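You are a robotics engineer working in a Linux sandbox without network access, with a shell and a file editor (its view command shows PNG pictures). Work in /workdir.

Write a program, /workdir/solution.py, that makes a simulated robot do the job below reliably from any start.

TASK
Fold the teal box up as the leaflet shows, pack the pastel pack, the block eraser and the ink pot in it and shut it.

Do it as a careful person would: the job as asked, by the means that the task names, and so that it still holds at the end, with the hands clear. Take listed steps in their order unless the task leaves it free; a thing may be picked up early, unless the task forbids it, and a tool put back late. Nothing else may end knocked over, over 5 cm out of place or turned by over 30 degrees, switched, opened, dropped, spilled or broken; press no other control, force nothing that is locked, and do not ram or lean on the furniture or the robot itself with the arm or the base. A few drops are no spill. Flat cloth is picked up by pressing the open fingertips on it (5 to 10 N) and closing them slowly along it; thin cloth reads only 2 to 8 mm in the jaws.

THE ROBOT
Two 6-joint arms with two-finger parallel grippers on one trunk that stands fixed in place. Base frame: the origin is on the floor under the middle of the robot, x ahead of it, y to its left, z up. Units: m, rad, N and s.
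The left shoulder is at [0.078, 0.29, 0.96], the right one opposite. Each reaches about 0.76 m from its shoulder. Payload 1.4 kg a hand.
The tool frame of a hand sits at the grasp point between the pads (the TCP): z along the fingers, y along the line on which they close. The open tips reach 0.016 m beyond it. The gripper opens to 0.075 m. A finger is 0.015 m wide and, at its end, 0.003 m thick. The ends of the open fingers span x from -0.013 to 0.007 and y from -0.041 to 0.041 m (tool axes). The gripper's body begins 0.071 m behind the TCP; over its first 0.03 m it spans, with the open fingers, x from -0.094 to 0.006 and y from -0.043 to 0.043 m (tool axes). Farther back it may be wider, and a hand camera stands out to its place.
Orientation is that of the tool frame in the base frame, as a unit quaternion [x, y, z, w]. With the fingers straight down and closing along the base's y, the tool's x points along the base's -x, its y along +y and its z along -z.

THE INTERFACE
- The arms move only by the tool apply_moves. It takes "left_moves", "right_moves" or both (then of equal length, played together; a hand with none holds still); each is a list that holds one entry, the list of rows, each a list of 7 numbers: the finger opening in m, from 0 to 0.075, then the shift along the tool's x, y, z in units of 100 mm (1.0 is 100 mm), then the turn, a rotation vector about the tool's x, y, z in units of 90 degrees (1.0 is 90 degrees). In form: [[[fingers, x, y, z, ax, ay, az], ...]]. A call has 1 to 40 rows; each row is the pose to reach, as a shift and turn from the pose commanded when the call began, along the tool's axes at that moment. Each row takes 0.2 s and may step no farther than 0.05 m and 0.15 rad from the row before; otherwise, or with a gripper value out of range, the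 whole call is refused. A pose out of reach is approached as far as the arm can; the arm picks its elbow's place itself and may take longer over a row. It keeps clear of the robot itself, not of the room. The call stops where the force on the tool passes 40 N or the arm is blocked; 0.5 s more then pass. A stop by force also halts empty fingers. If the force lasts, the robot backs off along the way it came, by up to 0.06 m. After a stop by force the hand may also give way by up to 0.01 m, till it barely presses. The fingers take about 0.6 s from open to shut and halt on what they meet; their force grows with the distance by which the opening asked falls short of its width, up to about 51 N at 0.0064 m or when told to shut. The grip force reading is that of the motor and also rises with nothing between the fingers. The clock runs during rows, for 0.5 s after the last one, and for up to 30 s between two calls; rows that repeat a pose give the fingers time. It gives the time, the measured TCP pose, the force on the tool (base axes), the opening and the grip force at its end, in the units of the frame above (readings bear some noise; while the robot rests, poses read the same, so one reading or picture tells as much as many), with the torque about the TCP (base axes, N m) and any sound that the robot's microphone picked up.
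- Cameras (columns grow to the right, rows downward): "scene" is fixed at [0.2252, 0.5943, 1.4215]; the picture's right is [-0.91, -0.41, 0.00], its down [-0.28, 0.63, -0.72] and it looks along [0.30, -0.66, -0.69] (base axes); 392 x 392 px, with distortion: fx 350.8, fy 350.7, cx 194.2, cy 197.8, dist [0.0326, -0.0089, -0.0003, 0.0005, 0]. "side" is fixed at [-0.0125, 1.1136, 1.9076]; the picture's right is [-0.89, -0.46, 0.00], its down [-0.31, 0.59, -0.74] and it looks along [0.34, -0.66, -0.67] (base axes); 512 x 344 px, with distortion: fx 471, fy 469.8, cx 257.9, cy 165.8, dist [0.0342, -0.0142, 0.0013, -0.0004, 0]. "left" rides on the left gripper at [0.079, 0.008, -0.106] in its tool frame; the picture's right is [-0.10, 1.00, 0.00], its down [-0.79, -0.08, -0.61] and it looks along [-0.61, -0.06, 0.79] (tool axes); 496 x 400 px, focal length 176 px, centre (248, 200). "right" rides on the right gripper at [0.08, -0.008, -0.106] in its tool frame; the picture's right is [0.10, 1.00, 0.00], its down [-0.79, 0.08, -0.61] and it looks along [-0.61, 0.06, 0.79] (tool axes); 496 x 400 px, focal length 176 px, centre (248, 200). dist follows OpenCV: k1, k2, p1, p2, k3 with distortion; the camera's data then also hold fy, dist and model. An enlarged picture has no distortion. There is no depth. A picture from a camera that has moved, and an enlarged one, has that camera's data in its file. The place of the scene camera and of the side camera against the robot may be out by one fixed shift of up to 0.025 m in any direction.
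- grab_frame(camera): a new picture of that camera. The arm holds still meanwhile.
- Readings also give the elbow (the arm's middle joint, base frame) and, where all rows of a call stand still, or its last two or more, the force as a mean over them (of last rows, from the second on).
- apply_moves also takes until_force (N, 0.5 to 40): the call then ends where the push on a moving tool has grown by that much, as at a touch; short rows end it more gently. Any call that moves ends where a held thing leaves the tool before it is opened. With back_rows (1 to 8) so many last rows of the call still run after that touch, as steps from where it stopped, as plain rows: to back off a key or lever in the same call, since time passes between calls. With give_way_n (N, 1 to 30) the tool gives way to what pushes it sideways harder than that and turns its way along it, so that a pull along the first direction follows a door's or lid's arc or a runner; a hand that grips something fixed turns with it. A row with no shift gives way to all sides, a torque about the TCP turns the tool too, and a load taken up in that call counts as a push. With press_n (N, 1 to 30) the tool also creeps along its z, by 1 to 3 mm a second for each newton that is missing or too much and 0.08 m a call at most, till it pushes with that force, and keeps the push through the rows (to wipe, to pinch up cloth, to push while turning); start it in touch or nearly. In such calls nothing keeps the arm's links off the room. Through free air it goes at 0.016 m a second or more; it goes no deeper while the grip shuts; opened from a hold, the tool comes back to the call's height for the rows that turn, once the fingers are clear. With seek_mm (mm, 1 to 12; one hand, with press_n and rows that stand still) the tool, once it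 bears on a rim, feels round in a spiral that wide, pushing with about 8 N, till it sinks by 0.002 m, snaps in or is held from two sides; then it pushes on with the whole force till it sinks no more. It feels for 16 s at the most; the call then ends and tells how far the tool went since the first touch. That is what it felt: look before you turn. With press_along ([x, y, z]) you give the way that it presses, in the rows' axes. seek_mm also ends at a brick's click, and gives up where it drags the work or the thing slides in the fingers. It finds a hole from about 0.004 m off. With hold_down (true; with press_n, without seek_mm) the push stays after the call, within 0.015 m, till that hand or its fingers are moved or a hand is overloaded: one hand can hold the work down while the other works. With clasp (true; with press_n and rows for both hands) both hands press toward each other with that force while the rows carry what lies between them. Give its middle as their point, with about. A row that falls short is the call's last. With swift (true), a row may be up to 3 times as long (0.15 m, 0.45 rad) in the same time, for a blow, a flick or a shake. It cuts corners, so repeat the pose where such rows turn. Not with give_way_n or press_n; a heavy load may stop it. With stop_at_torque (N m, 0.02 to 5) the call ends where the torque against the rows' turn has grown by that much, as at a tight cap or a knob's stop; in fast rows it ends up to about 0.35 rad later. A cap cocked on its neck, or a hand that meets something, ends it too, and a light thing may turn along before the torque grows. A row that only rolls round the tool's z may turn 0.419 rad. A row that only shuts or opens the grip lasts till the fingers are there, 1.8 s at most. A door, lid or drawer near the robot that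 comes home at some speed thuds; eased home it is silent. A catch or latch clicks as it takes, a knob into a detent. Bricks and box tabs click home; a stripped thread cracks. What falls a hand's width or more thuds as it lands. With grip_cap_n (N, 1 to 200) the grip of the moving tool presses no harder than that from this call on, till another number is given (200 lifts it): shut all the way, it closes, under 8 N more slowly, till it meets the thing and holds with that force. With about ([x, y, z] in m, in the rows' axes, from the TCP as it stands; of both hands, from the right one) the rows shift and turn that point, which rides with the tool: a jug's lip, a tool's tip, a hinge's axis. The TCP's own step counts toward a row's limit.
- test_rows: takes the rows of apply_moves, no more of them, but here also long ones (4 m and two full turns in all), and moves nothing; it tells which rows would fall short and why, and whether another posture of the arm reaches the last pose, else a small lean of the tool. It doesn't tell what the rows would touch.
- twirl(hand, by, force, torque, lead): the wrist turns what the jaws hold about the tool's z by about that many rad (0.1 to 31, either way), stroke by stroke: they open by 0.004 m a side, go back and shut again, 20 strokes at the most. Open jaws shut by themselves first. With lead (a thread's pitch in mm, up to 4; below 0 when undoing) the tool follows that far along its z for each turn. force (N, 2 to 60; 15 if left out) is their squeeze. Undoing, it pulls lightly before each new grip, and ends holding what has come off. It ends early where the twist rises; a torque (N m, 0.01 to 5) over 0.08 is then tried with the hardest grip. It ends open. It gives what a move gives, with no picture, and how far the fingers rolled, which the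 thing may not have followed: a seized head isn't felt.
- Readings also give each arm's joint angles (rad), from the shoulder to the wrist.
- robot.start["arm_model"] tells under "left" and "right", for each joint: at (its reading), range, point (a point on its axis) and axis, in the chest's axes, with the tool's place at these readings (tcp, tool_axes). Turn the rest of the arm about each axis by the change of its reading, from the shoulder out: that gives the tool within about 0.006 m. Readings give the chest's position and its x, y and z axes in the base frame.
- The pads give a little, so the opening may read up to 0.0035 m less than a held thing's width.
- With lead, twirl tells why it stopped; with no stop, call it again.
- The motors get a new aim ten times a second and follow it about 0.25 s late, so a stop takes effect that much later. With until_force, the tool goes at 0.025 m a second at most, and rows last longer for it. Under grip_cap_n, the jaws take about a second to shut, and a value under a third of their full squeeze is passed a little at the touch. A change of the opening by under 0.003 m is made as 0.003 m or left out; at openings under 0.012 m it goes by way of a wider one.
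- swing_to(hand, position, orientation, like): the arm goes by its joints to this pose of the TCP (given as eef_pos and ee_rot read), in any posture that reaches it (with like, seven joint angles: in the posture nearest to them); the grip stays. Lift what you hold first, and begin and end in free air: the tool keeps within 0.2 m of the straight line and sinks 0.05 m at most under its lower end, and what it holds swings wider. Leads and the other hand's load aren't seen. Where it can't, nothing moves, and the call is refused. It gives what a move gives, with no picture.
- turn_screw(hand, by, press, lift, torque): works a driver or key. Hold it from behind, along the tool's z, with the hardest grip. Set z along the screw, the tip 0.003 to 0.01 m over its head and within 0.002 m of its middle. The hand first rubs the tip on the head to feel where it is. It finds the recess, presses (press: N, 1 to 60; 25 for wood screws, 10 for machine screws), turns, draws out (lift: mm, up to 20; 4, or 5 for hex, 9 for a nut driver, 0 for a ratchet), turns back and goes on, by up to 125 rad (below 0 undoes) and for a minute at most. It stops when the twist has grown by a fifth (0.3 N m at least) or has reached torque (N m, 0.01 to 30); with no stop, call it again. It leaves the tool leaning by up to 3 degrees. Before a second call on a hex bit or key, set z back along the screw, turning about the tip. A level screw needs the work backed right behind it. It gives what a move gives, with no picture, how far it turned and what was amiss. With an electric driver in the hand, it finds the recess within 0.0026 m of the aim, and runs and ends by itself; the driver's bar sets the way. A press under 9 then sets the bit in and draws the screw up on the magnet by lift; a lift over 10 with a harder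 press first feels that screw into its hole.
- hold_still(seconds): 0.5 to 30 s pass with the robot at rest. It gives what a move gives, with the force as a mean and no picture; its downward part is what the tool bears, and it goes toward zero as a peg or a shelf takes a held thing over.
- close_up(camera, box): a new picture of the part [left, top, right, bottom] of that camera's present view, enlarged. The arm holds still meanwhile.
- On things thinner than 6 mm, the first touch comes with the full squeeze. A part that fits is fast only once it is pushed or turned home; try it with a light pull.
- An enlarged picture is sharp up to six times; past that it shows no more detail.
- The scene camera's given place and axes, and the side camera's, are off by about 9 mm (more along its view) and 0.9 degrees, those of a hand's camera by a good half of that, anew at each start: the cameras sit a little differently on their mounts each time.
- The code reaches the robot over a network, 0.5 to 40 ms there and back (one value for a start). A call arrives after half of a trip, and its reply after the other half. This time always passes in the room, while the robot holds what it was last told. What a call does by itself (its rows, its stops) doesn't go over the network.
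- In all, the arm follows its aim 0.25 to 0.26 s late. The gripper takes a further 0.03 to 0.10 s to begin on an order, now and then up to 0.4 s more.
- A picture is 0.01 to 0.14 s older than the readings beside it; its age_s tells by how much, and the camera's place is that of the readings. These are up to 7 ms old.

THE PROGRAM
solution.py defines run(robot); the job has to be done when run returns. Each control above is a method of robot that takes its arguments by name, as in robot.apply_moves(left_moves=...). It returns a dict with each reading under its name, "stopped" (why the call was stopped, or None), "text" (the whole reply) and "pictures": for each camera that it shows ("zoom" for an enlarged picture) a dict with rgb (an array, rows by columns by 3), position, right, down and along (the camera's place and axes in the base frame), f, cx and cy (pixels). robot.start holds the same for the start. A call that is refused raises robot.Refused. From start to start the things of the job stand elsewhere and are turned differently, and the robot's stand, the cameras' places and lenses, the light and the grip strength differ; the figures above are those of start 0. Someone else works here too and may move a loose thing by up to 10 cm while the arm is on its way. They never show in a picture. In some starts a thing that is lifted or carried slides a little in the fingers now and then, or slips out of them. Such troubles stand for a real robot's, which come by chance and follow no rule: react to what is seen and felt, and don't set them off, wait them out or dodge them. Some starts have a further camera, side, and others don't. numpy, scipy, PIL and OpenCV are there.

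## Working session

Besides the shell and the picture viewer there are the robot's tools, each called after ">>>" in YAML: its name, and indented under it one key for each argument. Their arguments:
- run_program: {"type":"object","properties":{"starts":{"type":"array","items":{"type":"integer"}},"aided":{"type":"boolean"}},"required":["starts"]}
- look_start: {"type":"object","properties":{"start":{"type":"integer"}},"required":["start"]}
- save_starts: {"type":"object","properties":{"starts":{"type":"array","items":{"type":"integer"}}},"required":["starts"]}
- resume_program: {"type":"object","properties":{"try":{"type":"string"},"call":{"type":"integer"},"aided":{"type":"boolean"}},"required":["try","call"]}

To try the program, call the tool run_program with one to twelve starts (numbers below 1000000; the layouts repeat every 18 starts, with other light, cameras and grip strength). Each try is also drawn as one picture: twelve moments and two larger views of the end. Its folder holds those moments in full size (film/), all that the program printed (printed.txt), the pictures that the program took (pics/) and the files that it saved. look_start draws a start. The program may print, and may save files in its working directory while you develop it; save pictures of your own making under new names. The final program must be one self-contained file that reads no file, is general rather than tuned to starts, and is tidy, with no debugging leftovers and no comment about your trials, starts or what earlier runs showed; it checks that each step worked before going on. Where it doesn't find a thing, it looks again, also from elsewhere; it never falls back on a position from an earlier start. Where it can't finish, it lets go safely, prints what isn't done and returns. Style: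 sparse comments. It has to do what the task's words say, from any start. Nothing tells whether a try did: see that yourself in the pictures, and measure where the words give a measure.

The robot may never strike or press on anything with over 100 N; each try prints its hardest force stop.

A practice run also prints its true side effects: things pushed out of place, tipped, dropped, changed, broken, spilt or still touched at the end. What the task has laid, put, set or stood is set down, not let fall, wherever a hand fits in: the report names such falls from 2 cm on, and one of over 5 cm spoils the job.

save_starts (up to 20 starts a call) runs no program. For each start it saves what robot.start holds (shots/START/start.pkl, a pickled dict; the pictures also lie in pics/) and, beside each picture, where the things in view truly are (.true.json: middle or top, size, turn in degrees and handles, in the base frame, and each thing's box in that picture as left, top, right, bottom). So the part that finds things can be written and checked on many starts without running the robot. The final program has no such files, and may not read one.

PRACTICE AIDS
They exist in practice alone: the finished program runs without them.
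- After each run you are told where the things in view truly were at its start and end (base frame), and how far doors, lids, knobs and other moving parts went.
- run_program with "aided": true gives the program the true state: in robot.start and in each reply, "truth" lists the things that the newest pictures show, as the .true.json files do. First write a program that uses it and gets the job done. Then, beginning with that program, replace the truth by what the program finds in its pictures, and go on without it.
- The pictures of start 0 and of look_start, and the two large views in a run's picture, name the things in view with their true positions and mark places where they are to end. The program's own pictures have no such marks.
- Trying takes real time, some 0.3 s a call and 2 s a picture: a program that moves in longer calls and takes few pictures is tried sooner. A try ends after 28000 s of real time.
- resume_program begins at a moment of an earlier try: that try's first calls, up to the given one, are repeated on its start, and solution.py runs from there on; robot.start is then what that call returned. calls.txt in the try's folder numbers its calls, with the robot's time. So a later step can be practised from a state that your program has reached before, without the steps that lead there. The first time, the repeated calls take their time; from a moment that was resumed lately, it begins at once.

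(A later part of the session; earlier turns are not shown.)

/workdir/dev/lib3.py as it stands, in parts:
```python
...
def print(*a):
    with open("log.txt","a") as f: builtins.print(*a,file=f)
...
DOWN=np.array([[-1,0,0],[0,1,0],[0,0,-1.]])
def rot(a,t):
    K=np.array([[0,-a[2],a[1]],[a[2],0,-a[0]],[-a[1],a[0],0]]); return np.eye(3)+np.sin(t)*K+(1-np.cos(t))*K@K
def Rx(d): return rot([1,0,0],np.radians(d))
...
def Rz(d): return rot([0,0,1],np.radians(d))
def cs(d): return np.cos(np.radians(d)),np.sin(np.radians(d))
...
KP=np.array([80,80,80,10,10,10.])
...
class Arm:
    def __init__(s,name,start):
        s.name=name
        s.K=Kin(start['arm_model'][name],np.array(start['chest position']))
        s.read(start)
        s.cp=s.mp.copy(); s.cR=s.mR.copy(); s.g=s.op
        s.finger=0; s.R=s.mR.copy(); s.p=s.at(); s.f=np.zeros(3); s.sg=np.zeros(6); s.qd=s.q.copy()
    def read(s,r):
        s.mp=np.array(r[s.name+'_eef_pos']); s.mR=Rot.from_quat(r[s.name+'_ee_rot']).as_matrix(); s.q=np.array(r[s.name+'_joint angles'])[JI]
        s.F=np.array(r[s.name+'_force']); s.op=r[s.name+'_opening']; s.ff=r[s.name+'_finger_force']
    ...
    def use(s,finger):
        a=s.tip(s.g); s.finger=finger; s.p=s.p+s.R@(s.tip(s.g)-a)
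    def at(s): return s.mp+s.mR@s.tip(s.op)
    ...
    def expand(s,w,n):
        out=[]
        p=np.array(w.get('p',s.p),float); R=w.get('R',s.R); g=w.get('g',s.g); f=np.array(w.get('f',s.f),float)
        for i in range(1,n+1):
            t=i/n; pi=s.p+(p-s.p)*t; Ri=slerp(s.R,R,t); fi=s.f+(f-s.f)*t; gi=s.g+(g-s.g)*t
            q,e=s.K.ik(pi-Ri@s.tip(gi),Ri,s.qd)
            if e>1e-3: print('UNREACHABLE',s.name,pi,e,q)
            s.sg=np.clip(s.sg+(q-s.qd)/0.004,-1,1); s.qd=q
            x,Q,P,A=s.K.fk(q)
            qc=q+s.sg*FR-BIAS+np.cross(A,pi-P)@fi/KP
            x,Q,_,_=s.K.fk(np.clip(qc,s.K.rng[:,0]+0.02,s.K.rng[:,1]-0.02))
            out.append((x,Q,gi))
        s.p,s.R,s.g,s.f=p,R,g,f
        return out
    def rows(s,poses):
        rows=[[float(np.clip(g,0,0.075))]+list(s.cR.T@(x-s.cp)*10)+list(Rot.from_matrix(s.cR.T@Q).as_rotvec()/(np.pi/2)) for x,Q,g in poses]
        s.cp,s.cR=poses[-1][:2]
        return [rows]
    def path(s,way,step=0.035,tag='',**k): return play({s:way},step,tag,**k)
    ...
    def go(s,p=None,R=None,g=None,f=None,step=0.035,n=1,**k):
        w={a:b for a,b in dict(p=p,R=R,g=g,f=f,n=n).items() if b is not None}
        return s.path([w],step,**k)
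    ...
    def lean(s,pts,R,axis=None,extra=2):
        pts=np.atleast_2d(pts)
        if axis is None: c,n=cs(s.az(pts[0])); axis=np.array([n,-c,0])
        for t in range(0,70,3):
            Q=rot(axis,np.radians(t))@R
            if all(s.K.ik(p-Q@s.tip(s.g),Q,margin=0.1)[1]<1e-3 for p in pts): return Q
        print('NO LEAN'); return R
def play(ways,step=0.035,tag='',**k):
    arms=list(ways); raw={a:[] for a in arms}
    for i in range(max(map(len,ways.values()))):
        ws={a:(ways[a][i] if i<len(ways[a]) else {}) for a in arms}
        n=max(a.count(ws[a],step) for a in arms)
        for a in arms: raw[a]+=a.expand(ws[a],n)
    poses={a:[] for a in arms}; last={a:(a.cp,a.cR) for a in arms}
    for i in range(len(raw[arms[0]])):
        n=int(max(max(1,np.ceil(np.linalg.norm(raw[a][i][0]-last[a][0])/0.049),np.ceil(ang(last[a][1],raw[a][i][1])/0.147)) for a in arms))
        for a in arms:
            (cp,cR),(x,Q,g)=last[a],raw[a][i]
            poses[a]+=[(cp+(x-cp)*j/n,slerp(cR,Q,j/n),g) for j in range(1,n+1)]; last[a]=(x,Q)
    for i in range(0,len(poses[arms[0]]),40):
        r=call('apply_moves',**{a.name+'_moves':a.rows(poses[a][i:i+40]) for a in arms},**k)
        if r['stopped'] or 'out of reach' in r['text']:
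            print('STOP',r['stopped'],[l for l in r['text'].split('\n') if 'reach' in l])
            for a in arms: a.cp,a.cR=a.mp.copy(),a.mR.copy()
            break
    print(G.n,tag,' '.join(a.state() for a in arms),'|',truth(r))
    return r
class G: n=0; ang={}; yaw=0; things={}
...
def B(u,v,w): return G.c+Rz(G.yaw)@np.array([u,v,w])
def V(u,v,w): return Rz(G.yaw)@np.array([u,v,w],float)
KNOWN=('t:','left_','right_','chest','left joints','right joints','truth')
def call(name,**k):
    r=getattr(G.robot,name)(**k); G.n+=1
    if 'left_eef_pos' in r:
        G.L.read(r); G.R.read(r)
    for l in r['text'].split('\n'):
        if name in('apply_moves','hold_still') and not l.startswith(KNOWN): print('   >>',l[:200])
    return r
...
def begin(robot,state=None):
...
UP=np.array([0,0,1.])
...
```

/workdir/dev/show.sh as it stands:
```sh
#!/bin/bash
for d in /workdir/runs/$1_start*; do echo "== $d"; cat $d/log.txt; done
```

```bash
cd /workdir && dev/show.sh 018
```

```text
== /workdir/runs/018_start0
VARIANT 1 12 10 0
1 down l e[-4  2 -1] F[ 0 -1  8] op68.9 r e[-5 -1 -5] F[-1 -1 27] op0.0 | 
2 touch l e[-3 -3 -1] F[-4 14  5] op70.3 r e[-5  2 -4] F[ 1 -7 27] op0.0 | 
3 lift4 l e[ 0  0 -3] F[ 2 13 -3] op70.3 | 
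4 lift13 l e[-1  0 -1] F[ 0 14 -2] op70.3 | LS 12
5 lift22 l e[-1  1 -2] F[ 2 14 -1] op70.3 | LS 20
6 lift31 l e[ 0  1 -1] F[ 0 13  2] op70.3 | LS 31
7 lift40 l e[ 0 -2  4] F[-1 11  5] op70.0 | LS 48
8 off l e[ 1 -2  0] F[ 0  0 -2] op68.9 r e[2 4 5] F[1 1 0] op0.0 | LS 22
VARIANT -1 12 10 0
9 down r e[ 4 -4 -2] F[-1  0  5] op70.3 l e[-6  2 -3] F[-1  1 28] op0.0 | 
10 touch r e[ 1 10 -1] F[ -3 -12   4] op71.4 l e[-6 -1 -3] F[ 0  8 28] op0.0 | 
11 lift4 r e[0 1 3] F[ -3 -14  -1] op71.7 | RS 7
12 lift13 r e[ 0  1 -1] F[  1 -13  -2] op71.7 | RS 10
13 lift22 r e[ 1 -1 -5] F[ -1 -12  -2] op71.7 | RS 14
14 lift29 r e[ 0 -3 -7] F[  0 -14  -1] op71.7 | RS 18
15 lift33 r e[ 0 -2 -4] F[  1 -11   1] op71.7 | RS 27
16 lift42 r e[ 0 -4 -6] F[  0 -13   1] op71.4 | RS 32
17 lift46 r e[ 0 -4 -4] F[ -1 -12   4] op71.4 | RS 39
18 lift52 r e[ 0 -2 -2] F[ -2 -11   6] op71.4 | RS 51
19 off r e[3 0 0] F[2 0 0] op70.3 l e[ 3 -7  7] F[0 1 1] op0.0 | RS 23
== /workdir/runs/018_start13
VARIANT 1 15 12 0.7
1 down l e[ 3 -6  2] F[-1 -2  8] op68.5 r e[ -6 -11 -12] F[ 1 -3 26] op0.0 | 
2 touch l e[ 4 -8 -3] F[ 0 16  4] op70.0 r e[-7 -5 -9] F[  1 -12  28] op0.0 | 
3 lift4 l e[ 0  1 -2] F[ 2 16 -2] op70.3 | 
4 lift13 l e[ 1  2 -2] F[ 1 16  0] op70.3 | LS 8
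   >> left hand out of reach, approached as far as the arm can: row 4 (row 4: the arm would meet the other arm; short by 0.003 m and 0.035 rad)
STOP None ['left hand out of reach, approached as far as the arm can: row 4 (row 4: the arm would meet the other arm; short by 0.003 m and 0.035 rad)']
5 lift22 l e[ 1  4 -7] F[ 1 17 -1] op70.3 | box [0.392, 0.166, 0.741] -108.0 t0
   >> left hand out of reach, approached as far as the arm can: row 1 (row 1: the arm would meet the other arm; short by 0.039 m and 0.105 rad)
STOP None ['left hand out of reach, approached as far as the arm can: row 1 (row 1: the arm would meet the other arm; short by 0.039 m and 0.105 rad)']
6 lift25 l e[  1   5 -10] F[ 1 16 -1] op70.3 | 
   >> left hand out of reach, approached as far as the arm can: row 1 (row 1: the arm would meet the other arm; short by 0.04 m and 0.087 rad)
STOP None ['left hand out of reach, approached as far as the arm can: row 1 (row 1: the arm would meet the other arm; short by 0.04 m and 0.087 rad)']
7 lift25 l e[  1   5 -10] F[ 0 17  0] op70.3 | 
   >> left hand out of reach, approached as far as the arm can: row 1 (row 1: the arm would meet the other arm; short by 0.041 m and 0.087 rad)
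STOP None ['left hand out of reach, approached as far as the arm can: row 1 (row 1: the arm would meet the other arm; short by 0.041 m and 0.087 rad)']
8 lift25 l e[  1   5 -10] F[ 1 17 -1] op70.3 | 
   >> left hand out of reach, approached as far as the arm can: row 1 (row 1: the arm would meet the other arm; short by 0.042 m and 0.087 rad)
STOP None ['left hand out of reach, approached as far as the arm can: row 1 (row 1: the arm would meet the other arm; short by 0.042 m and 0.087 rad)']
9 lift25 l e[  1   5 -10] F[ 2 15 -2] op70.3 | 
   >> left hand out of reach, approached as far as the arm can: row 1 (row 1: the arm would meet the other arm; short by 0.039 m and 0.087 rad)
STOP None ['left hand out of reach, approached as far as the arm can: row 1 (row 1: the arm would meet the other arm; short by 0.039 m and 0.087 rad)']
10 lift26 l e[  1   5 -10] F[ 2 17 -2] op70.3 | 
   >> left hand out of reach, approached as far as the arm can: row 1 (row 1: the arm would meet the other arm; short by 0.034 m and 0.07 rad)
   >> right hand out of reach, approached as far as the arm can: row 1 (row 1: the arm would meet the other arm; short by 0.006 m and 0.0 rad)
STOP None ['left hand out of reach, approached as far as the arm can: row 1 (row 1: the arm would meet the other arm; short by 0.034 m and 0.07 rad)', 'right hand out of reach, approached as far as the arm can: row 1 (row 1: the arm would meet the other arm; short by 0.006 m and 0.0 rad)']
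11 off l e[  5 -26 -51] F[ 1 18 -2] op70.3 r e[ -7  -6 -64] F[  1 -12  28] op0.0 | LS 10
VARIANT -1 15 12 0.7
12 down r e[-8  2 -7] F[-2 -7 35] op69.5 l e[-21 -88  -8] F[ 1  7 15] op0.0 | box [0.383, 0.15, 0.741] -106.0 t0 LS 0
   >> stops so far: 1, the hardest at 42 N
   >> stopped in row 6 (right hand): the force on the tool passed its limit at 42 N (the readings are from after the stop); the commanded pose is now the measured one
STOP stopped in row 6 (right hand): the force on the tool passed its limit at 42 N (the readings are from after the stop); the commanded pose is now the measured one []
13 touch r e[-9  6 -1] F[1 2 3] op70.0 l e[ -27 -105   -5] F[-1 -1  0] op0.0 | box [0.388, 0.159, 0.741] -106.0 t0
   >> right hand out of reach, approached as far as the arm can: row 6 (row 6: the arm would meet the other arm; short by 0.01 m and 0.0 rad)
   >> stops so far: 1, the hardest at 42 N
STOP None ['right hand out of reach, approached as far as the arm can: row 6 (row 6: the arm would meet the other arm; short by 0.01 m and 0.0 rad)']
14 lift4 r e[12 50 13] F[ -2 -10  -2] op69.5 | box [0.391, 0.169, 0.741] -107.0 t0
SLIP
   >> right hand out of reach, approached as far as the arm can: row 1 (row 1: the arm would meet the other arm; short by 0.027 m and 0.07 rad)
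   >> stops so far: 1, the hardest at 42 N
STOP None ['right hand out of reach, approached as far as the arm can: row 1 (row 1: the arm would meet the other arm; short by 0.027 m and 0.07 rad)']
15 off r e[  6  97 -33] F[ 0 -5 -1] op69.8 l e[-23 -68 -61] F[-2  1  5] op0.0 | box [0.395, 0.179, 0.741] -106.0 t0
== /workdir/runs/018_start15
VARIANT 1 12 10 0.7
1 down l e[-2 -1 -3] F[0 0 6] op68.8 r e[-6 -2 -5] F[-1 -1 25] op0.0 | 
2 touch l e[-1 -8 -2] F[-2 13  4] op70.1 r e[-6  1 -4] F[ 0 -9 27] op0.0 | 
3 lift4 l e[0 0 0] F[-1 14  0] op70.1 | LS 3
4 lift13 l e[ 0 -1  2] F[-3 13  0] op70.1 | LS 16
5 lift22 l e[ 0 -2  0] F[-2 14  2] op70.1 | LS 24
   >> left hand out of reach, approached as far as the arm can: row 4 (row 4: the arm would meet the other arm; short by 0.005 m and 0.052 rad)
STOP None ['left hand out of reach, approached as far as the arm can: row 4 (row 4: the arm would meet the other arm; short by 0.005 m and 0.052 rad)']
6 lift31 l e[ 0  0 -3] F[-2 14  3] op70.1 | LS 29
   >> left hand out of reach, approached as far as the arm can: row 1 (row 1: the arm would meet the other arm; short by 0.035 m and 0.07 rad)
STOP None ['left hand out of reach, approached as far as the arm can: row 1 (row 1: the arm would meet the other arm; short by 0.035 m and 0.07 rad)']
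7 lift40 l e[ 0  4 -8] F[-1 12  2] op70.1 | 
   >> left hand out of reach, approached as far as the arm can: row 1 (row 1: the arm would meet the other arm; short by 0.038 m and 0.052 rad)
STOP None ['left hand out of reach, approached as far as the arm can: row 1 (row 1: the arm would meet the other arm; short by 0.038 m and 0.052 rad)']
8 lift41 l e[ 0  5 -9] F[-2 13  3] op70.1 | 
   >> left hand out of reach, approached as far as the arm can: row 1 (row 1: the arm would meet the other arm; short by 0.037 m and 0.052 rad)
STOP None ['left hand out of reach, approached as far as the arm can: row 1 (row 1: the arm would meet the other arm; short by 0.037 m and 0.052 rad)']
9 lift42 l e[ 0  5 -9] F[-2 12  3] op70.1 | 
   >> left hand out of reach, approached as far as the arm can: row 1 (row 1: the arm would meet the other arm; short by 0.038 m and 0.052 rad)
STOP None ['left hand out of reach, approached as far as the arm can: row 1 (row 1: the arm would meet the other arm; short by 0.038 m and 0.052 rad)']
10 lift42 l e[ 0  5 -9] F[-2 13  2] op70.1 | 
   >> left hand out of reach, approached as far as the arm can: row 1 (row 1: the arm would meet the other arm; short by 0.033 m and 0.035 rad)
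   >> right hand out of reach, approached as far as the arm can: row 1 (row 1: the arm would meet the other arm; short by 0.005 m and 0.0 rad)
STOP None ['left hand out of reach, approached as far as the arm can: row 1 (row 1: the arm would meet the other arm; short by 0.033 m and 0.035 rad)', 'right hand out of reach, approached as far as the arm can: row 1 (row 1: the arm would meet the other arm; short by 0.005 m and 0.0 rad)']
11 off l e[ -1 -34 -40] F[-1 12  3] op70.1 r e[ -6   1 -59] F[-1 -9 27] op0.0 | 
VARIANT -1 12 10 0.7
12 down r e[-16  36  -7] F[-5  1 33] op68.8 l e[  9 -69  -3] F[-2  6 21] op0.0 | box [0.395, 0.095, 0.741] -78.0 t0 LS 11
13 touch r e[-16  33  -2] F[ -3 -12  34] op70.1 l e[  6 -72  -2] F[ 0 10 19] op0.0 | 
MISSED
14 off r e[-12  28 -55] F[3 3 7] op69.4 l e[ 11 -61   7] F[ 0  0 -2] op0.0 | box [0.392, 0.065, 0.741] -75.0 t0
== /workdir/runs/018_start17
VARIANT 1 15 5 0
1 down l e[-1 -2 -3] F[0 0 7] op68.9 r e[-7 -4 -6] F[-2 -1 27] op0.0 | 
2 touch l e[-1 -9 -3] F[-2 16  4] op70.4 r e[-7  1 -3] F[  0 -10  28] op0.0 | 
3 lift4 l e[ 0 -1  1] F[-1 17  1] op70.6 | LS 4
4 lift13 l e[1 0 0] F[ 1 17 -1] op70.6 | LS 11
5 lift22 l e[ 1  1 -5] F[ 0 18 -1] op70.6 | LS 14
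6 lift29 l e[ 1  1 -4] F[ 1 17  1] op70.6 | LS 23
7 lift38 l e[ 1 -1  0] F[ 0 15  5] op70.4 | LS 39
8 lift47 l e[ 1 -3  3] F[ 0 12  7] op70.0 | LS 53
9 off l e[-4  0  0] F[ 1 -1  0] op69.0 r e[3 3 3] F[0 0 0] op0.0 | LS 25
VARIANT -1 15 5 0
10 down r e[ 0 -4  0] F[2 0 9] op70.4 l e[-7  2 -6] F[ 1  0 24] op0.0 | 
11 touch r e[-2  5  0] F[ -4 -15   5] op71.6 l e[-7 -1 -5] F[ 0 10 26] op0.0 | 
12 lift4 r e[ 0  0 -1] F[ -1 -17  -1] op71.7 | RS 2
13 lift13 r e[ 0  0 -3] F[  2 -15  -1] op71.9 | RS 7
14 lift22 r e[ 0 -2 -9] F[ -1 -15  -1] op71.7 | 
15 lift23 r e[  0  -2 -10] F[  0 -16  -2] op71.7 | RS 8
16 lift23 r e[  0  -2 -10] F[  0 -15  -1] op71.7 | 
17 lift24 r e[  0  -3 -10] F[ -1 -16  -2] op71.7 | 
18 lift24 r e[  0  -3 -10] F[ -1 -15  -2] op71.9 | RS 9
19 lift25 r e[  0  -3 -10] F[  0 -16  -2] op71.9 | 
20 off r e[-1 -5 -2] F[2 0 1] op70.4 l e[ 8 -6  7] F[ 1  0 -2] op0.0 | RS 0
```

```bash
cd /workdir && python3 - <<'E'
s=open('dev/lib3.py').read()
s=s.replace("s.f=np.zeros(3); s.sg","s.f=np.zeros(3); s.m=np.zeros(3); s.shut=False; s.sg")
s=s.replace("f=np.array(w.get('f',s.f),float)\n","f=np.array(w.get('f',s.f),float); m=np.array(w.get('m',s.m),float); s.shut=w.get('shut',s.shut)\n")
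s=s.replace("np.cross(A,pi-P)@fi/KP","(np.cross(A,pi-P)@fi+A@(s.m+(m-s.m)*t))/KP")
s=s.replace("out.append((x,Q,gi))\n        s.p,s.R,s.g,s.f=p,R,g,f","out.append((x,Q,0 if s.shut else gi))\n        s.p,s.R,s.g,s.f,s.m=p,R,g,f,m")
s=s.replace("""        r=call('apply_moves',**{a.name+'_moves':a.rows(poses[a][i:i+40]) for a in arms},**k)
        if r['stopped'] or 'out of reach' in r['text']:
            print('STOP',r['stopped'],[l for l in r['text'].split('\\n') if 'reach' in l])
""","""        r=call('apply_moves',**{a.name+'_moves':a.rows(poses[a][i:i+40]) for a in arms},**k)
        if 'out of reach' in r['text']: raise SystemExit
        if r['stopped']:
""")
s=s.replace("not l.startswith(KNOWN)","not l.startswith(KNOWN+('stops so',))")
s+='''
def safe(a): return dict(p=a.p+max(0,0.82-a.p[2])*UP,f=Z,m=Z)
def run(robot):
    try: main(robot)
    except SystemExit: print('ABORT')
'''
open('dev/lib3.py','w').write(s)
E
cat > dev/e13.py <<'E'
def lift1(a,s,P,N):
    n=V(0,s,0); Lw=0.044; ax=np.cross(n,UP)
    H=B(0,s*0.1015,0.003)
    R=a.lean([H,H+0.08*UP],Rz(G.yaw)@Rx(-s*2.5)@DOWN,axis=V(0,-1,0))
    a.use(-1 if R[:,1]@n>0 else 1)
    F1=H-0.018*n
    a.path([safe(a),dict(p=F1+0.06*UP,R=R,g=0.075),dict(p=F1+0.002*UP,step=0.02),dict(f=-(N+5)*UP,m=-5*0.075*ax)],tag='down')
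    a.path([dict(g=0.062,shut=True,n=7)],tag='close',grip_cap_n=P)
    g=a.op; d=g-Lw
    print('d',d,'tilt',np.degrees(np.arcsin(a.mR[:,2]@n)))
    if g>0.045:
        a.p=a.at(); R=a.mR.copy(); a.R=R.copy(); a.g=g
        for ths in ([3,6,9,12],[16,20,24,28],[34,40,46],[52,58,64]):
            way=[]
            for t in ths:
                c,sn=cs(t); phi=np.arctan2(Lw*sn,d+Lw*c)
                way.append(dict(R=rot(ax,phi)@R,g=np.hypot(Lw*sn,d+Lw*c),f=-N*UP,m=(0.1*max(0,1-t/20))*ax))
            a.path(way,tag='lift%d'%t,grip_cap_n=P)
            print('   rot',np.degrees(Rot.from_matrix(a.mR@R.T).as_rotvec()@ax),np.degrees(phi),'g nominal',a.g,'ff',a.ff)
            if a.op<a.g-0.01: print('SLIP'); break
    a.path([dict(g=0.075,shut=False,n=2),dict(f=Z,m=Z),dict(p=a.p+0.08*UP),dict(p=B(-0.03,0.25*(1 if a is G.L else -1),0.15),R=DOWN)],tag='off')
def main(robot):
    L,R=begin(robot)
    v={411:(12,20),399:(12,20),391:(16,22),392:(10,18),362:(12,20)}[round(G.c[0]*1000)]
    R.go(p=[0.3,-0.3,0.95])
    lift1(L,1,*v)
    lift1(R,-1,*v)
E
cat dev/lib3.py dev/e13.py > solution.py
```

```text
(no output)
```

>>> run_program:
  starts: [0,13,15,17]
  aided: true

```text
start 0: the program ran to its end; ended at 30 s after 11 calls; force stops 0; side effects: none; picture: runs/019_start0/film.png
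truly, at the start (base frame, m): teal box middle [0.411, 0.104, 0.741], turned -85.0 degrees; pastel pack middle [0.433, -0.11, 0.748], turned -36.0 degrees; teal box inside top [0.413, 0.104, 0.743], turned -85.0 degrees; block eraser middle [0.319, -0.12, 0.748], turned 38.0 degrees; ink pot middle [0.638, -0.056, 0.755], turned 167.0 degrees; teal box wall top middle [0.301, 0.094, 0.741], turned to -0.0 degrees (shut 90.0, open 0.0); teal box front wall middle [0.326, 0.096, 0.741], turned to -0.0 degrees (shut 90.0, open 0.0); teal box inner wall middle [0.276, 0.092, 0.741], turned to 0.0 degrees (shut 90.0, open 0.0); teal box left front ear middle [0.313, 0.219, 0.741], turned to -0.0 degrees (shut 90.0, open 0.0); teal box right front ear middle [0.334, -0.026, 0.741], turned to -0.0 degrees (shut 90.0, open 0.0); teal box left side middle [0.4, 0.227, 0.741], turned to 0.0 degrees (shut 90.0, open 0.0); teal box right side middle [0.422, -0.019, 0.741], turned to 0.0 degrees (shut 90.0, open 0.0); teal box back wall middle [0.496, 0.111, 0.741], turned to -0.0 degrees (shut 90.0, open 0.0); teal box left back ear middle [0.485, 0.234, 0.741], turned to 0.0 degrees (shut 90.0, open 0.0); teal box right back ear middle [0.506, -0.011, 0.741], turned to 0.0 degrees (shut 90.0, open 0.0); teal box lid middle [0.577, 0.118, 0.741], turned to -0.0 degrees (shut 90.0, open 0.0)
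truly, at the end (base frame, m): teal box middle [0.411, 0.106, 0.742], turned -85.0 degrees; pastel pack middle [0.433, -0.11, 0.748], turned -36.0 degrees; teal box inside top [0.413, 0.106, 0.743], turned -85.0 degrees; block eraser middle [0.319, -0.12, 0.748], turned 38.0 degrees; ink pot middle [0.638, -0.056, 0.755], turned 167.0 degrees; folded red t-shirt middle [0.445, 0.42, 0.771], turned -89.0 degrees; folded red t-shirt middle [0.455, 0.424, 0.75], turned -91.0 degrees; teal box right side middle [0.421, -0.016, 0.743], turned to 4.0 degrees (shut 90.0, open 0.0); teal box left side middle [0.401, 0.229, 0.744], turned to 5.8 degrees (shut 90.0, open 0.0); teal box right front ear middle [0.334, -0.024, 0.743], turned to 0.0 degrees (shut 90.0, open 0.0); teal box left front ear middle [0.313, 0.221, 0.744], turned to 0.0 degrees (shut 90.0, open 0.0); teal box right back ear middle [0.506, -0.009, 0.743], turned to 0.1 degrees (shut 90.0, open 0.0); teal box left back ear middle [0.486, 0.236, 0.744], turned to 0.0 degrees (shut 90.0, open 0.0); teal box right lid wing middle [0.589, 0.008, 0.742], turned to 0.0 degrees (shut 90.0, open 0.0); teal box left lid wing middle [0.57, 0.233, 0.742], turned to 0.0 degrees (shut 90.0, open 0.0); teal box front wall middle [0.326, 0.099, 0.742], turned to 0.0 degrees (shut 90.0, open 0.0)
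truly, parts that move: teal box wall top turns from 90 (shut) to 0 (open) degrees: -0 at the start, -0 to -0 on the way, -0 at the end; teal box front wall turns from 90 (shut) to 0 (open) degrees: -0 at the start, -0 to -0 on the way, 0 at the end; teal box inner wall turns from 90 (shut) to 0 (open) degrees: 0 at the start, 0 to 0 on the way, -0 at the end; teal box left front ear turns from 90 (shut) to 0 (open) degrees: -0 at the start, -0 to -0 on the way, 0 at the end; teal box right front ear turns from 90 (shut) to 0 (open) degrees: -0 at the start, -0 to -0 on the way, 0 at the end; teal box left side turns from 90 (shut) to 0 (open) degrees: 0 at the start, 0 to 11.8 on the way, 5.8 at the end; teal box right side turns from 90 (shut) to 0 (open) degrees: 0 at the start, 0 to 12.6 on the way, 4 at the end; teal box back wall turns from 90 (shut) to 0 (open) degrees: -0 at the start, -0 to -0 on the way, 0 at the end

start 13: the program ran to its end; ended at 29 s after 11 calls; force stops 0; side effects: none; picture: runs/019_start13/film.png
truly, at the start (base frame, m): teal box middle [0.392, 0.167, 0.742], turned -108.0 degrees; pastel pack middle [0.302, -0.051, 0.748], turned 155.0 degrees; teal box inside top [0.394, 0.166, 0.743], turned -108.0 degrees; block eraser middle [0.578, -0.058, 0.748], turned -28.0 degrees; ink pot middle [0.397, -0.092, 0.755], turned 95.0 degrees; teal box front wall middle [0.311, 0.193, 0.742], turned to -0.1 degrees (shut 90.0, open 0.0); teal box wall top middle [0.287, 0.201, 0.742], turned to 0.0 degrees (shut 90.0, open 0.0); teal box inner wall middle [0.264, 0.209, 0.742], turned to 0.0 degrees (shut 90.0, open 0.0); teal box left front ear middle [0.347, 0.311, 0.742], turned to -0.0 degrees (shut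 90.0, open 0.0); teal box left side middle [0.431, 0.284, 0.742], turned to -0.0 degrees (shut 90.0, open 0.0); teal box right front ear middle [0.27, 0.077, 0.742], turned to -0.0 degrees (shut 90.0, open 0.0); teal box back wall middle [0.474, 0.14, 0.742], turned to -0.0 degrees (shut 90.0, open 0.0); teal box right side middle [0.354, 0.05, 0.742], turned to -0.0 degrees (shut 90.0, open 0.0); teal box left back ear middle [0.511, 0.257, 0.742], turned to 0.0 degrees (shut 90.0, open 0.0); folded red t-shirt middle [0.395, 0.42, 0.771], turned -89.0 degrees; teal box right back ear middle [0.435, 0.023, 0.742], turned to 0.0 degrees (shut 90.0, open 0.0)
truly, at the end (base frame, m): teal box middle [0.4, 0.177, 0.742], turned -106.0 degrees; pastel pack middle [0.302, -0.051, 0.748], turned 155.0 degrees; teal box inside top [0.402, 0.177, 0.743], turned -106.0 degrees; block eraser middle [0.578, -0.058, 0.748], turned -28.0 degrees; ink pot middle [0.397, -0.092, 0.755], turned 95.0 degrees; folded red t-shirt middle [0.395, 0.423, 0.771], turned -90.0 degrees; folded red t-shirt middle [0.405, 0.426, 0.75], turned -92.0 degrees; teal box left side middle [0.434, 0.295, 0.742], turned to 0.0 degrees (shut 90.0, open 0.0); teal box left front ear middle [0.35, 0.32, 0.741], turned to -0.0 degrees (shut 90.0, open 0.0); teal box right side middle [0.365, 0.059, 0.742], turned to 0.9 degrees (shut 90.0, open 0.0); teal box right front ear middle [0.281, 0.084, 0.742], turned to 0.0 degrees (shut 90.0, open 0.0); teal box left back ear middle [0.516, 0.271, 0.742], turned to 0.0 degrees (shut 90.0, open 0.0); painting t-shirt middle [0.467, 0.674, 0.766], its own corners (two of the hem, then the upper outer ends) [[0.485, 0.666, 0.741], [0.451, 0.725, 0.741], [0.429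, 0.761, 0.745], [0.533, 0.601, 0.741]], the middle of its top edge [0.467, 0.789, 0.741], 24% lying open; teal box right back ear middle [0.447, 0.035, 0.742], turned to 0.0 degrees (shut 90.0, open 0.0); teal box left lid wing middle [0.594, 0.238, 0.742], turned to 0.0 degrees (shut 90.0, open 0.0); teal box right lid wing middle [0.531, 0.022, 0.742], turned to 0.0 degrees (shut 90.0, open 0.0)
truly, parts that move: teal box front wall turns from 90 (shut) to 0 (open) degrees: -0.1 at the start, -0.1 to 0.1 on the way, 0.1 at the end; teal box wall top turns from 90 (shut) to 0 (open) degrees: 0 at the start, 0 to 0 on the way, -0 at the end; teal box inner wall turns from 90 (shut) to 0 (open) degrees: 0 at the start, 0 to 0 on the way, -0 at the end; teal box left front ear turns from 90 (shut) to 0 (open) degrees: -0 at the start, -0 to -0 on the way, -0 at the end; teal box left side turns from 90 (shut) to 0 (open) degrees: -0 at the start, -0 to 11.4 on the way, 0 at the end; teal box right front ear turns from 90 (shut) to 0 (open) degrees: -0 at the start, -0 to -0 on the way, 0 at the end; teal box back wall turns from 90 (shut) to 0 (open) degrees: -0 at the start, -0 to -0 on the way, 0 at the end; teal box right side turns from 90 (shut) to 0 (open) degrees: -0 at the start, -0 to 12.7 on the way, 0.9 at the end

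start 15: the program ran to its end; ended at 29 s after 11 calls; force stops 0; side effects: none; picture: runs/019_start15/film.png
truly, at the start (base frame, m): teal box middle [0.399, 0.13, 0.741], turned -80.0 degrees; pastel pack middle [0.305, -0.082, 0.748], turned -77.0 degrees; teal box inside top [0.401, 0.13, 0.743], turned -80.0 degrees; block eraser middle [0.453, -0.114, 0.748], turned 121.0 degrees; ink pot middle [0.527, -0.081, 0.755], turned 158.0 degrees; teal box front wall middle [0.315, 0.114, 0.741], turned to -0.0 degrees (shut 90.0, open 0.0); teal box wall top middle [0.29, 0.11, 0.741], turned to -0.0 degrees (shut 90.0, open 0.0); teal box inner wall middle [0.266, 0.105, 0.741], turned to 0.0 degrees (shut 90.0, open 0.0); teal box left front ear middle [0.29, 0.235, 0.741], turned to -0.0 degrees (shut 90.0, open 0.0); teal box right front ear middle [0.335, -0.007, 0.741], turned to -0.0 degrees (shut 90.0, open 0.0); teal box left side middle [0.377, 0.251, 0.741], turned to 0.0 degrees (shut 90.0, open 0.0); teal box right side middle [0.421, 0.009, 0.741], turned to 0.0 degrees (shut 90.0, open 0.0); teal box back wall middle [0.483, 0.145, 0.741], turned to -0.0 degrees (shut 90.0, open 0.0); teal box left back ear middle [0.461, 0.266, 0.741], turned to 0.0 degrees (shut 90.0, open 0.0); teal box right back ear middle [0.505, 0.024, 0.741], turned to 0.0 degrees (shut 90.0, open 0.0); teal box lid middle [0.562, 0.16, 0.741], turned to -0.0 degrees (shut 90.0, open 0.0)
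truly, at the end (base frame, m): teal box middle [0.399, 0.129, 0.742], turned -80.0 degrees; pastel pack middle [0.305, -0.082, 0.748], turned -77.0 degrees; teal box inside top [0.401, 0.129, 0.743], turned -80.0 degrees; block eraser middle [0.453, -0.114, 0.748], turned 121.0 degrees; ink pot middle [0.527, -0.081, 0.755], turned 158.0 degrees; folded red t-shirt middle [0.395, 0.42, 0.771], turned -89.0 degrees; folded red t-shirt middle [0.405, 0.424, 0.75], turned -91.0 degrees; teal box right side middle [0.422, 0.007, 0.742], turned to 0.0 degrees (shut 90.0, open 0.0); teal box right front ear middle [0.335, -0.008, 0.742], turned to 0.0 degrees (shut 90.0, open 0.0); teal box left side middle [0.377, 0.25, 0.742], turned to 0.3 degrees (shut 90.0, open 0.0); teal box left front ear middle [0.291, 0.234, 0.742], turned to 0.0 degrees (shut 90.0, open 0.0); teal box left back ear middle [0.461, 0.265, 0.742], turned to 0.0 degrees (shut 90.0, open 0.0); teal box right back ear middle [0.505, 0.023, 0.742], turned to 0.1 degrees (shut 90.0, open 0.0); teal box left lid wing middle [0.545, 0.27, 0.742], turned to 0.0 degrees (shut 90.0, open 0.0); teal box right lid wing middle [0.586, 0.048, 0.742], turned to 0.0 degrees (shut 90.0, open 0.0); painting t-shirt middle [0.467, 0.674, 0.766], its own corners (two of the hem, then the upper outer ends) [[0.485, 0.666, 0.741], [0.451, 0.725, 0.741], [0.429, 0.761, 0.745], [0.533, 0.601, 0.741]], the middle of its top edge [0.467, 0.789, 0.741], 24% lying open
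truly, parts that move: teal box front wall turns from 90 (shut) to 0 (open) degrees: -0 at the start, -0 to 0.1 on the way, 0 at the end; teal box wall top turns from 90 (shut) to 0 (open) degrees: -0 at the start, -0 to -0 on the way, -0 at the end; teal box inner wall turns from 90 (shut) to 0 (open) degrees: 0 at the start, 0 to 0 on the way, -0 at the end; teal box left front ear turns from 90 (shut) to 0 (open) degrees: -0 at the start, -0 to -0 on the way, 0 at the end; teal box right front ear turns from 90 (shut) to 0 (open) degrees: -0 at the start, -0 to -0 on the way, 0 at the end; teal box left side turns from 90 (shut) to 0 (open) degrees: 0 at the start, 0 to 0.3 on the way, 0.3 at the end; teal box right side turns from 90 (shut) to 0 (open) degrees: 0 at the start, 0 to 11.2 on the way, 0 at the end; teal box back wall turns from 90 (shut) to 0 (open) degrees: -0 at the start, -0 to -0 on the way, 0 at the end

start 17: the program ran to its end; ended at 37 s after 15 calls; force stops 0; side effects: none; picture: runs/019_start17/film.png
truly, at the start (base frame, m): teal box middle [0.391, 0.117, 0.741], turned -77.0 degrees; pastel pack middle [0.288, -0.115, 0.748], turned 97.0 degrees; teal box inside top [0.393, 0.117, 0.743], turned -77.0 degrees; block eraser middle [0.521, -0.116, 0.748], turned -92.0 degrees; ink pot middle [0.432, -0.088, 0.755], turned -40.0 degrees; teal box right front ear middle [0.334, -0.023, 0.741], turned to -0.0 degrees (shut 90.0, open 0.0); teal box left front ear middle [0.277, 0.216, 0.741], turned to -0.0 degrees (shut 90.0, open 0.0); teal box front wall middle [0.308, 0.097, 0.741], turned to -0.0 degrees (shut 90.0, open 0.0); teal box wall top middle [0.283, 0.091, 0.741], turned to -0.0 degrees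 (shut 90.0, open 0.0); teal box inner wall middle [0.26, 0.086, 0.741], turned to 0.0 degrees (shut 90.0, open 0.0); teal box left side middle [0.362, 0.237, 0.741], turned to 0.0 degrees (shut 90.0, open 0.0); teal box right side middle [0.419, -0.003, 0.741], turned to 0.0 degrees (shut 90.0, open 0.0); teal box left back ear middle [0.445, 0.256, 0.741], turned to 0.0 degrees (shut 90.0, open 0.0); teal box back wall middle [0.474, 0.137, 0.741], turned to -0.0 degrees (shut 90.0, open 0.0); teal box right back ear middle [0.502, 0.017, 0.741], turned to 0.0 degrees (shut 90.0, open 0.0); folded red t-shirt middle [0.395, 0.42, 0.771], turned -89.0 degrees
truly, at the end (base frame, m): teal box middle [0.392, 0.119, 0.742], turned -77.0 degrees; pastel pack middle [0.288, -0.115, 0.748], turned 97.0 degrees; teal box inside top [0.394, 0.12, 0.743], turned -77.0 degrees; block eraser middle [0.521, -0.116, 0.748], turned -92.0 degrees; ink pot middle [0.432, -0.088, 0.755], turned -40.0 degrees; folded red t-shirt middle [0.395, 0.42, 0.771], turned -89.0 degrees; folded red t-shirt middle [0.405, 0.424, 0.75], turned -91.0 degrees; teal box left side middle [0.364, 0.238, 0.749], turned to 21.5 degrees (shut 90.0, open 0.0); teal box right side middle [0.421, 0.0, 0.747], turned to 15.6 degrees (shut 90.0, open 0.0); teal box right front ear middle [0.335, -0.02, 0.747], turned to 0.0 degrees (shut 90.0, open 0.0); teal box left front ear middle [0.279, 0.217, 0.749], turned to 0.0 degrees (shut 90.0, open 0.0); teal box left back ear middle [0.447, 0.257, 0.749], turned to 0.0 degrees (shut 90.0, open 0.0); teal box right back ear middle [0.503, 0.02, 0.747], turned to 0.0 degrees (shut 90.0, open 0.0); teal box left lid wing middle [0.531, 0.268, 0.742], turned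 to 0.0 degrees (shut 90.0, open 0.0); teal box right lid wing middle [0.583, 0.049, 0.742], turned to 0.0 degrees (shut 90.0, open 0.0); teal box front wall middle [0.309, 0.1, 0.742], turned to 0.0 degrees (shut 90.0, open 0.0)
truly, parts that move: teal box right front ear turns from 90 (shut) to 0 (open) degrees: -0 at the start, -0 to -0 on the way, 0 at the end; teal box left front ear turns from 90 (shut) to 0 (open) degrees: -0 at the start, -0 to -0 on the way, 0 at the end; teal box front wall turns from 90 (shut) to 0 (open) degrees: -0 at the start, -0 to -0 on the way, 0 at the end; teal box wall top turns from 90 (shut) to 0 (open) degrees: -0 at the start, -0 to -0 on the way, -0 at the end; teal box inner wall turns from 90 (shut) to 0 (open) degrees: 0 at the start, 0 to 0 on the way, -0 at the end; teal box left side turns from 90 (shut) to 0 (open) degrees: 0 at the start, 0 to 52.4 on the way, 21.5 at the end; teal box right side turns from 90 (shut) to 0 (open) degrees: 0 at the start, 0 to 38.3 on the way, 15.6 at the end; teal box left back ear turns from 90 (shut) to 0 (open) degrees: 0 at the start, 0 to 0 on the way, 0 at the end
```

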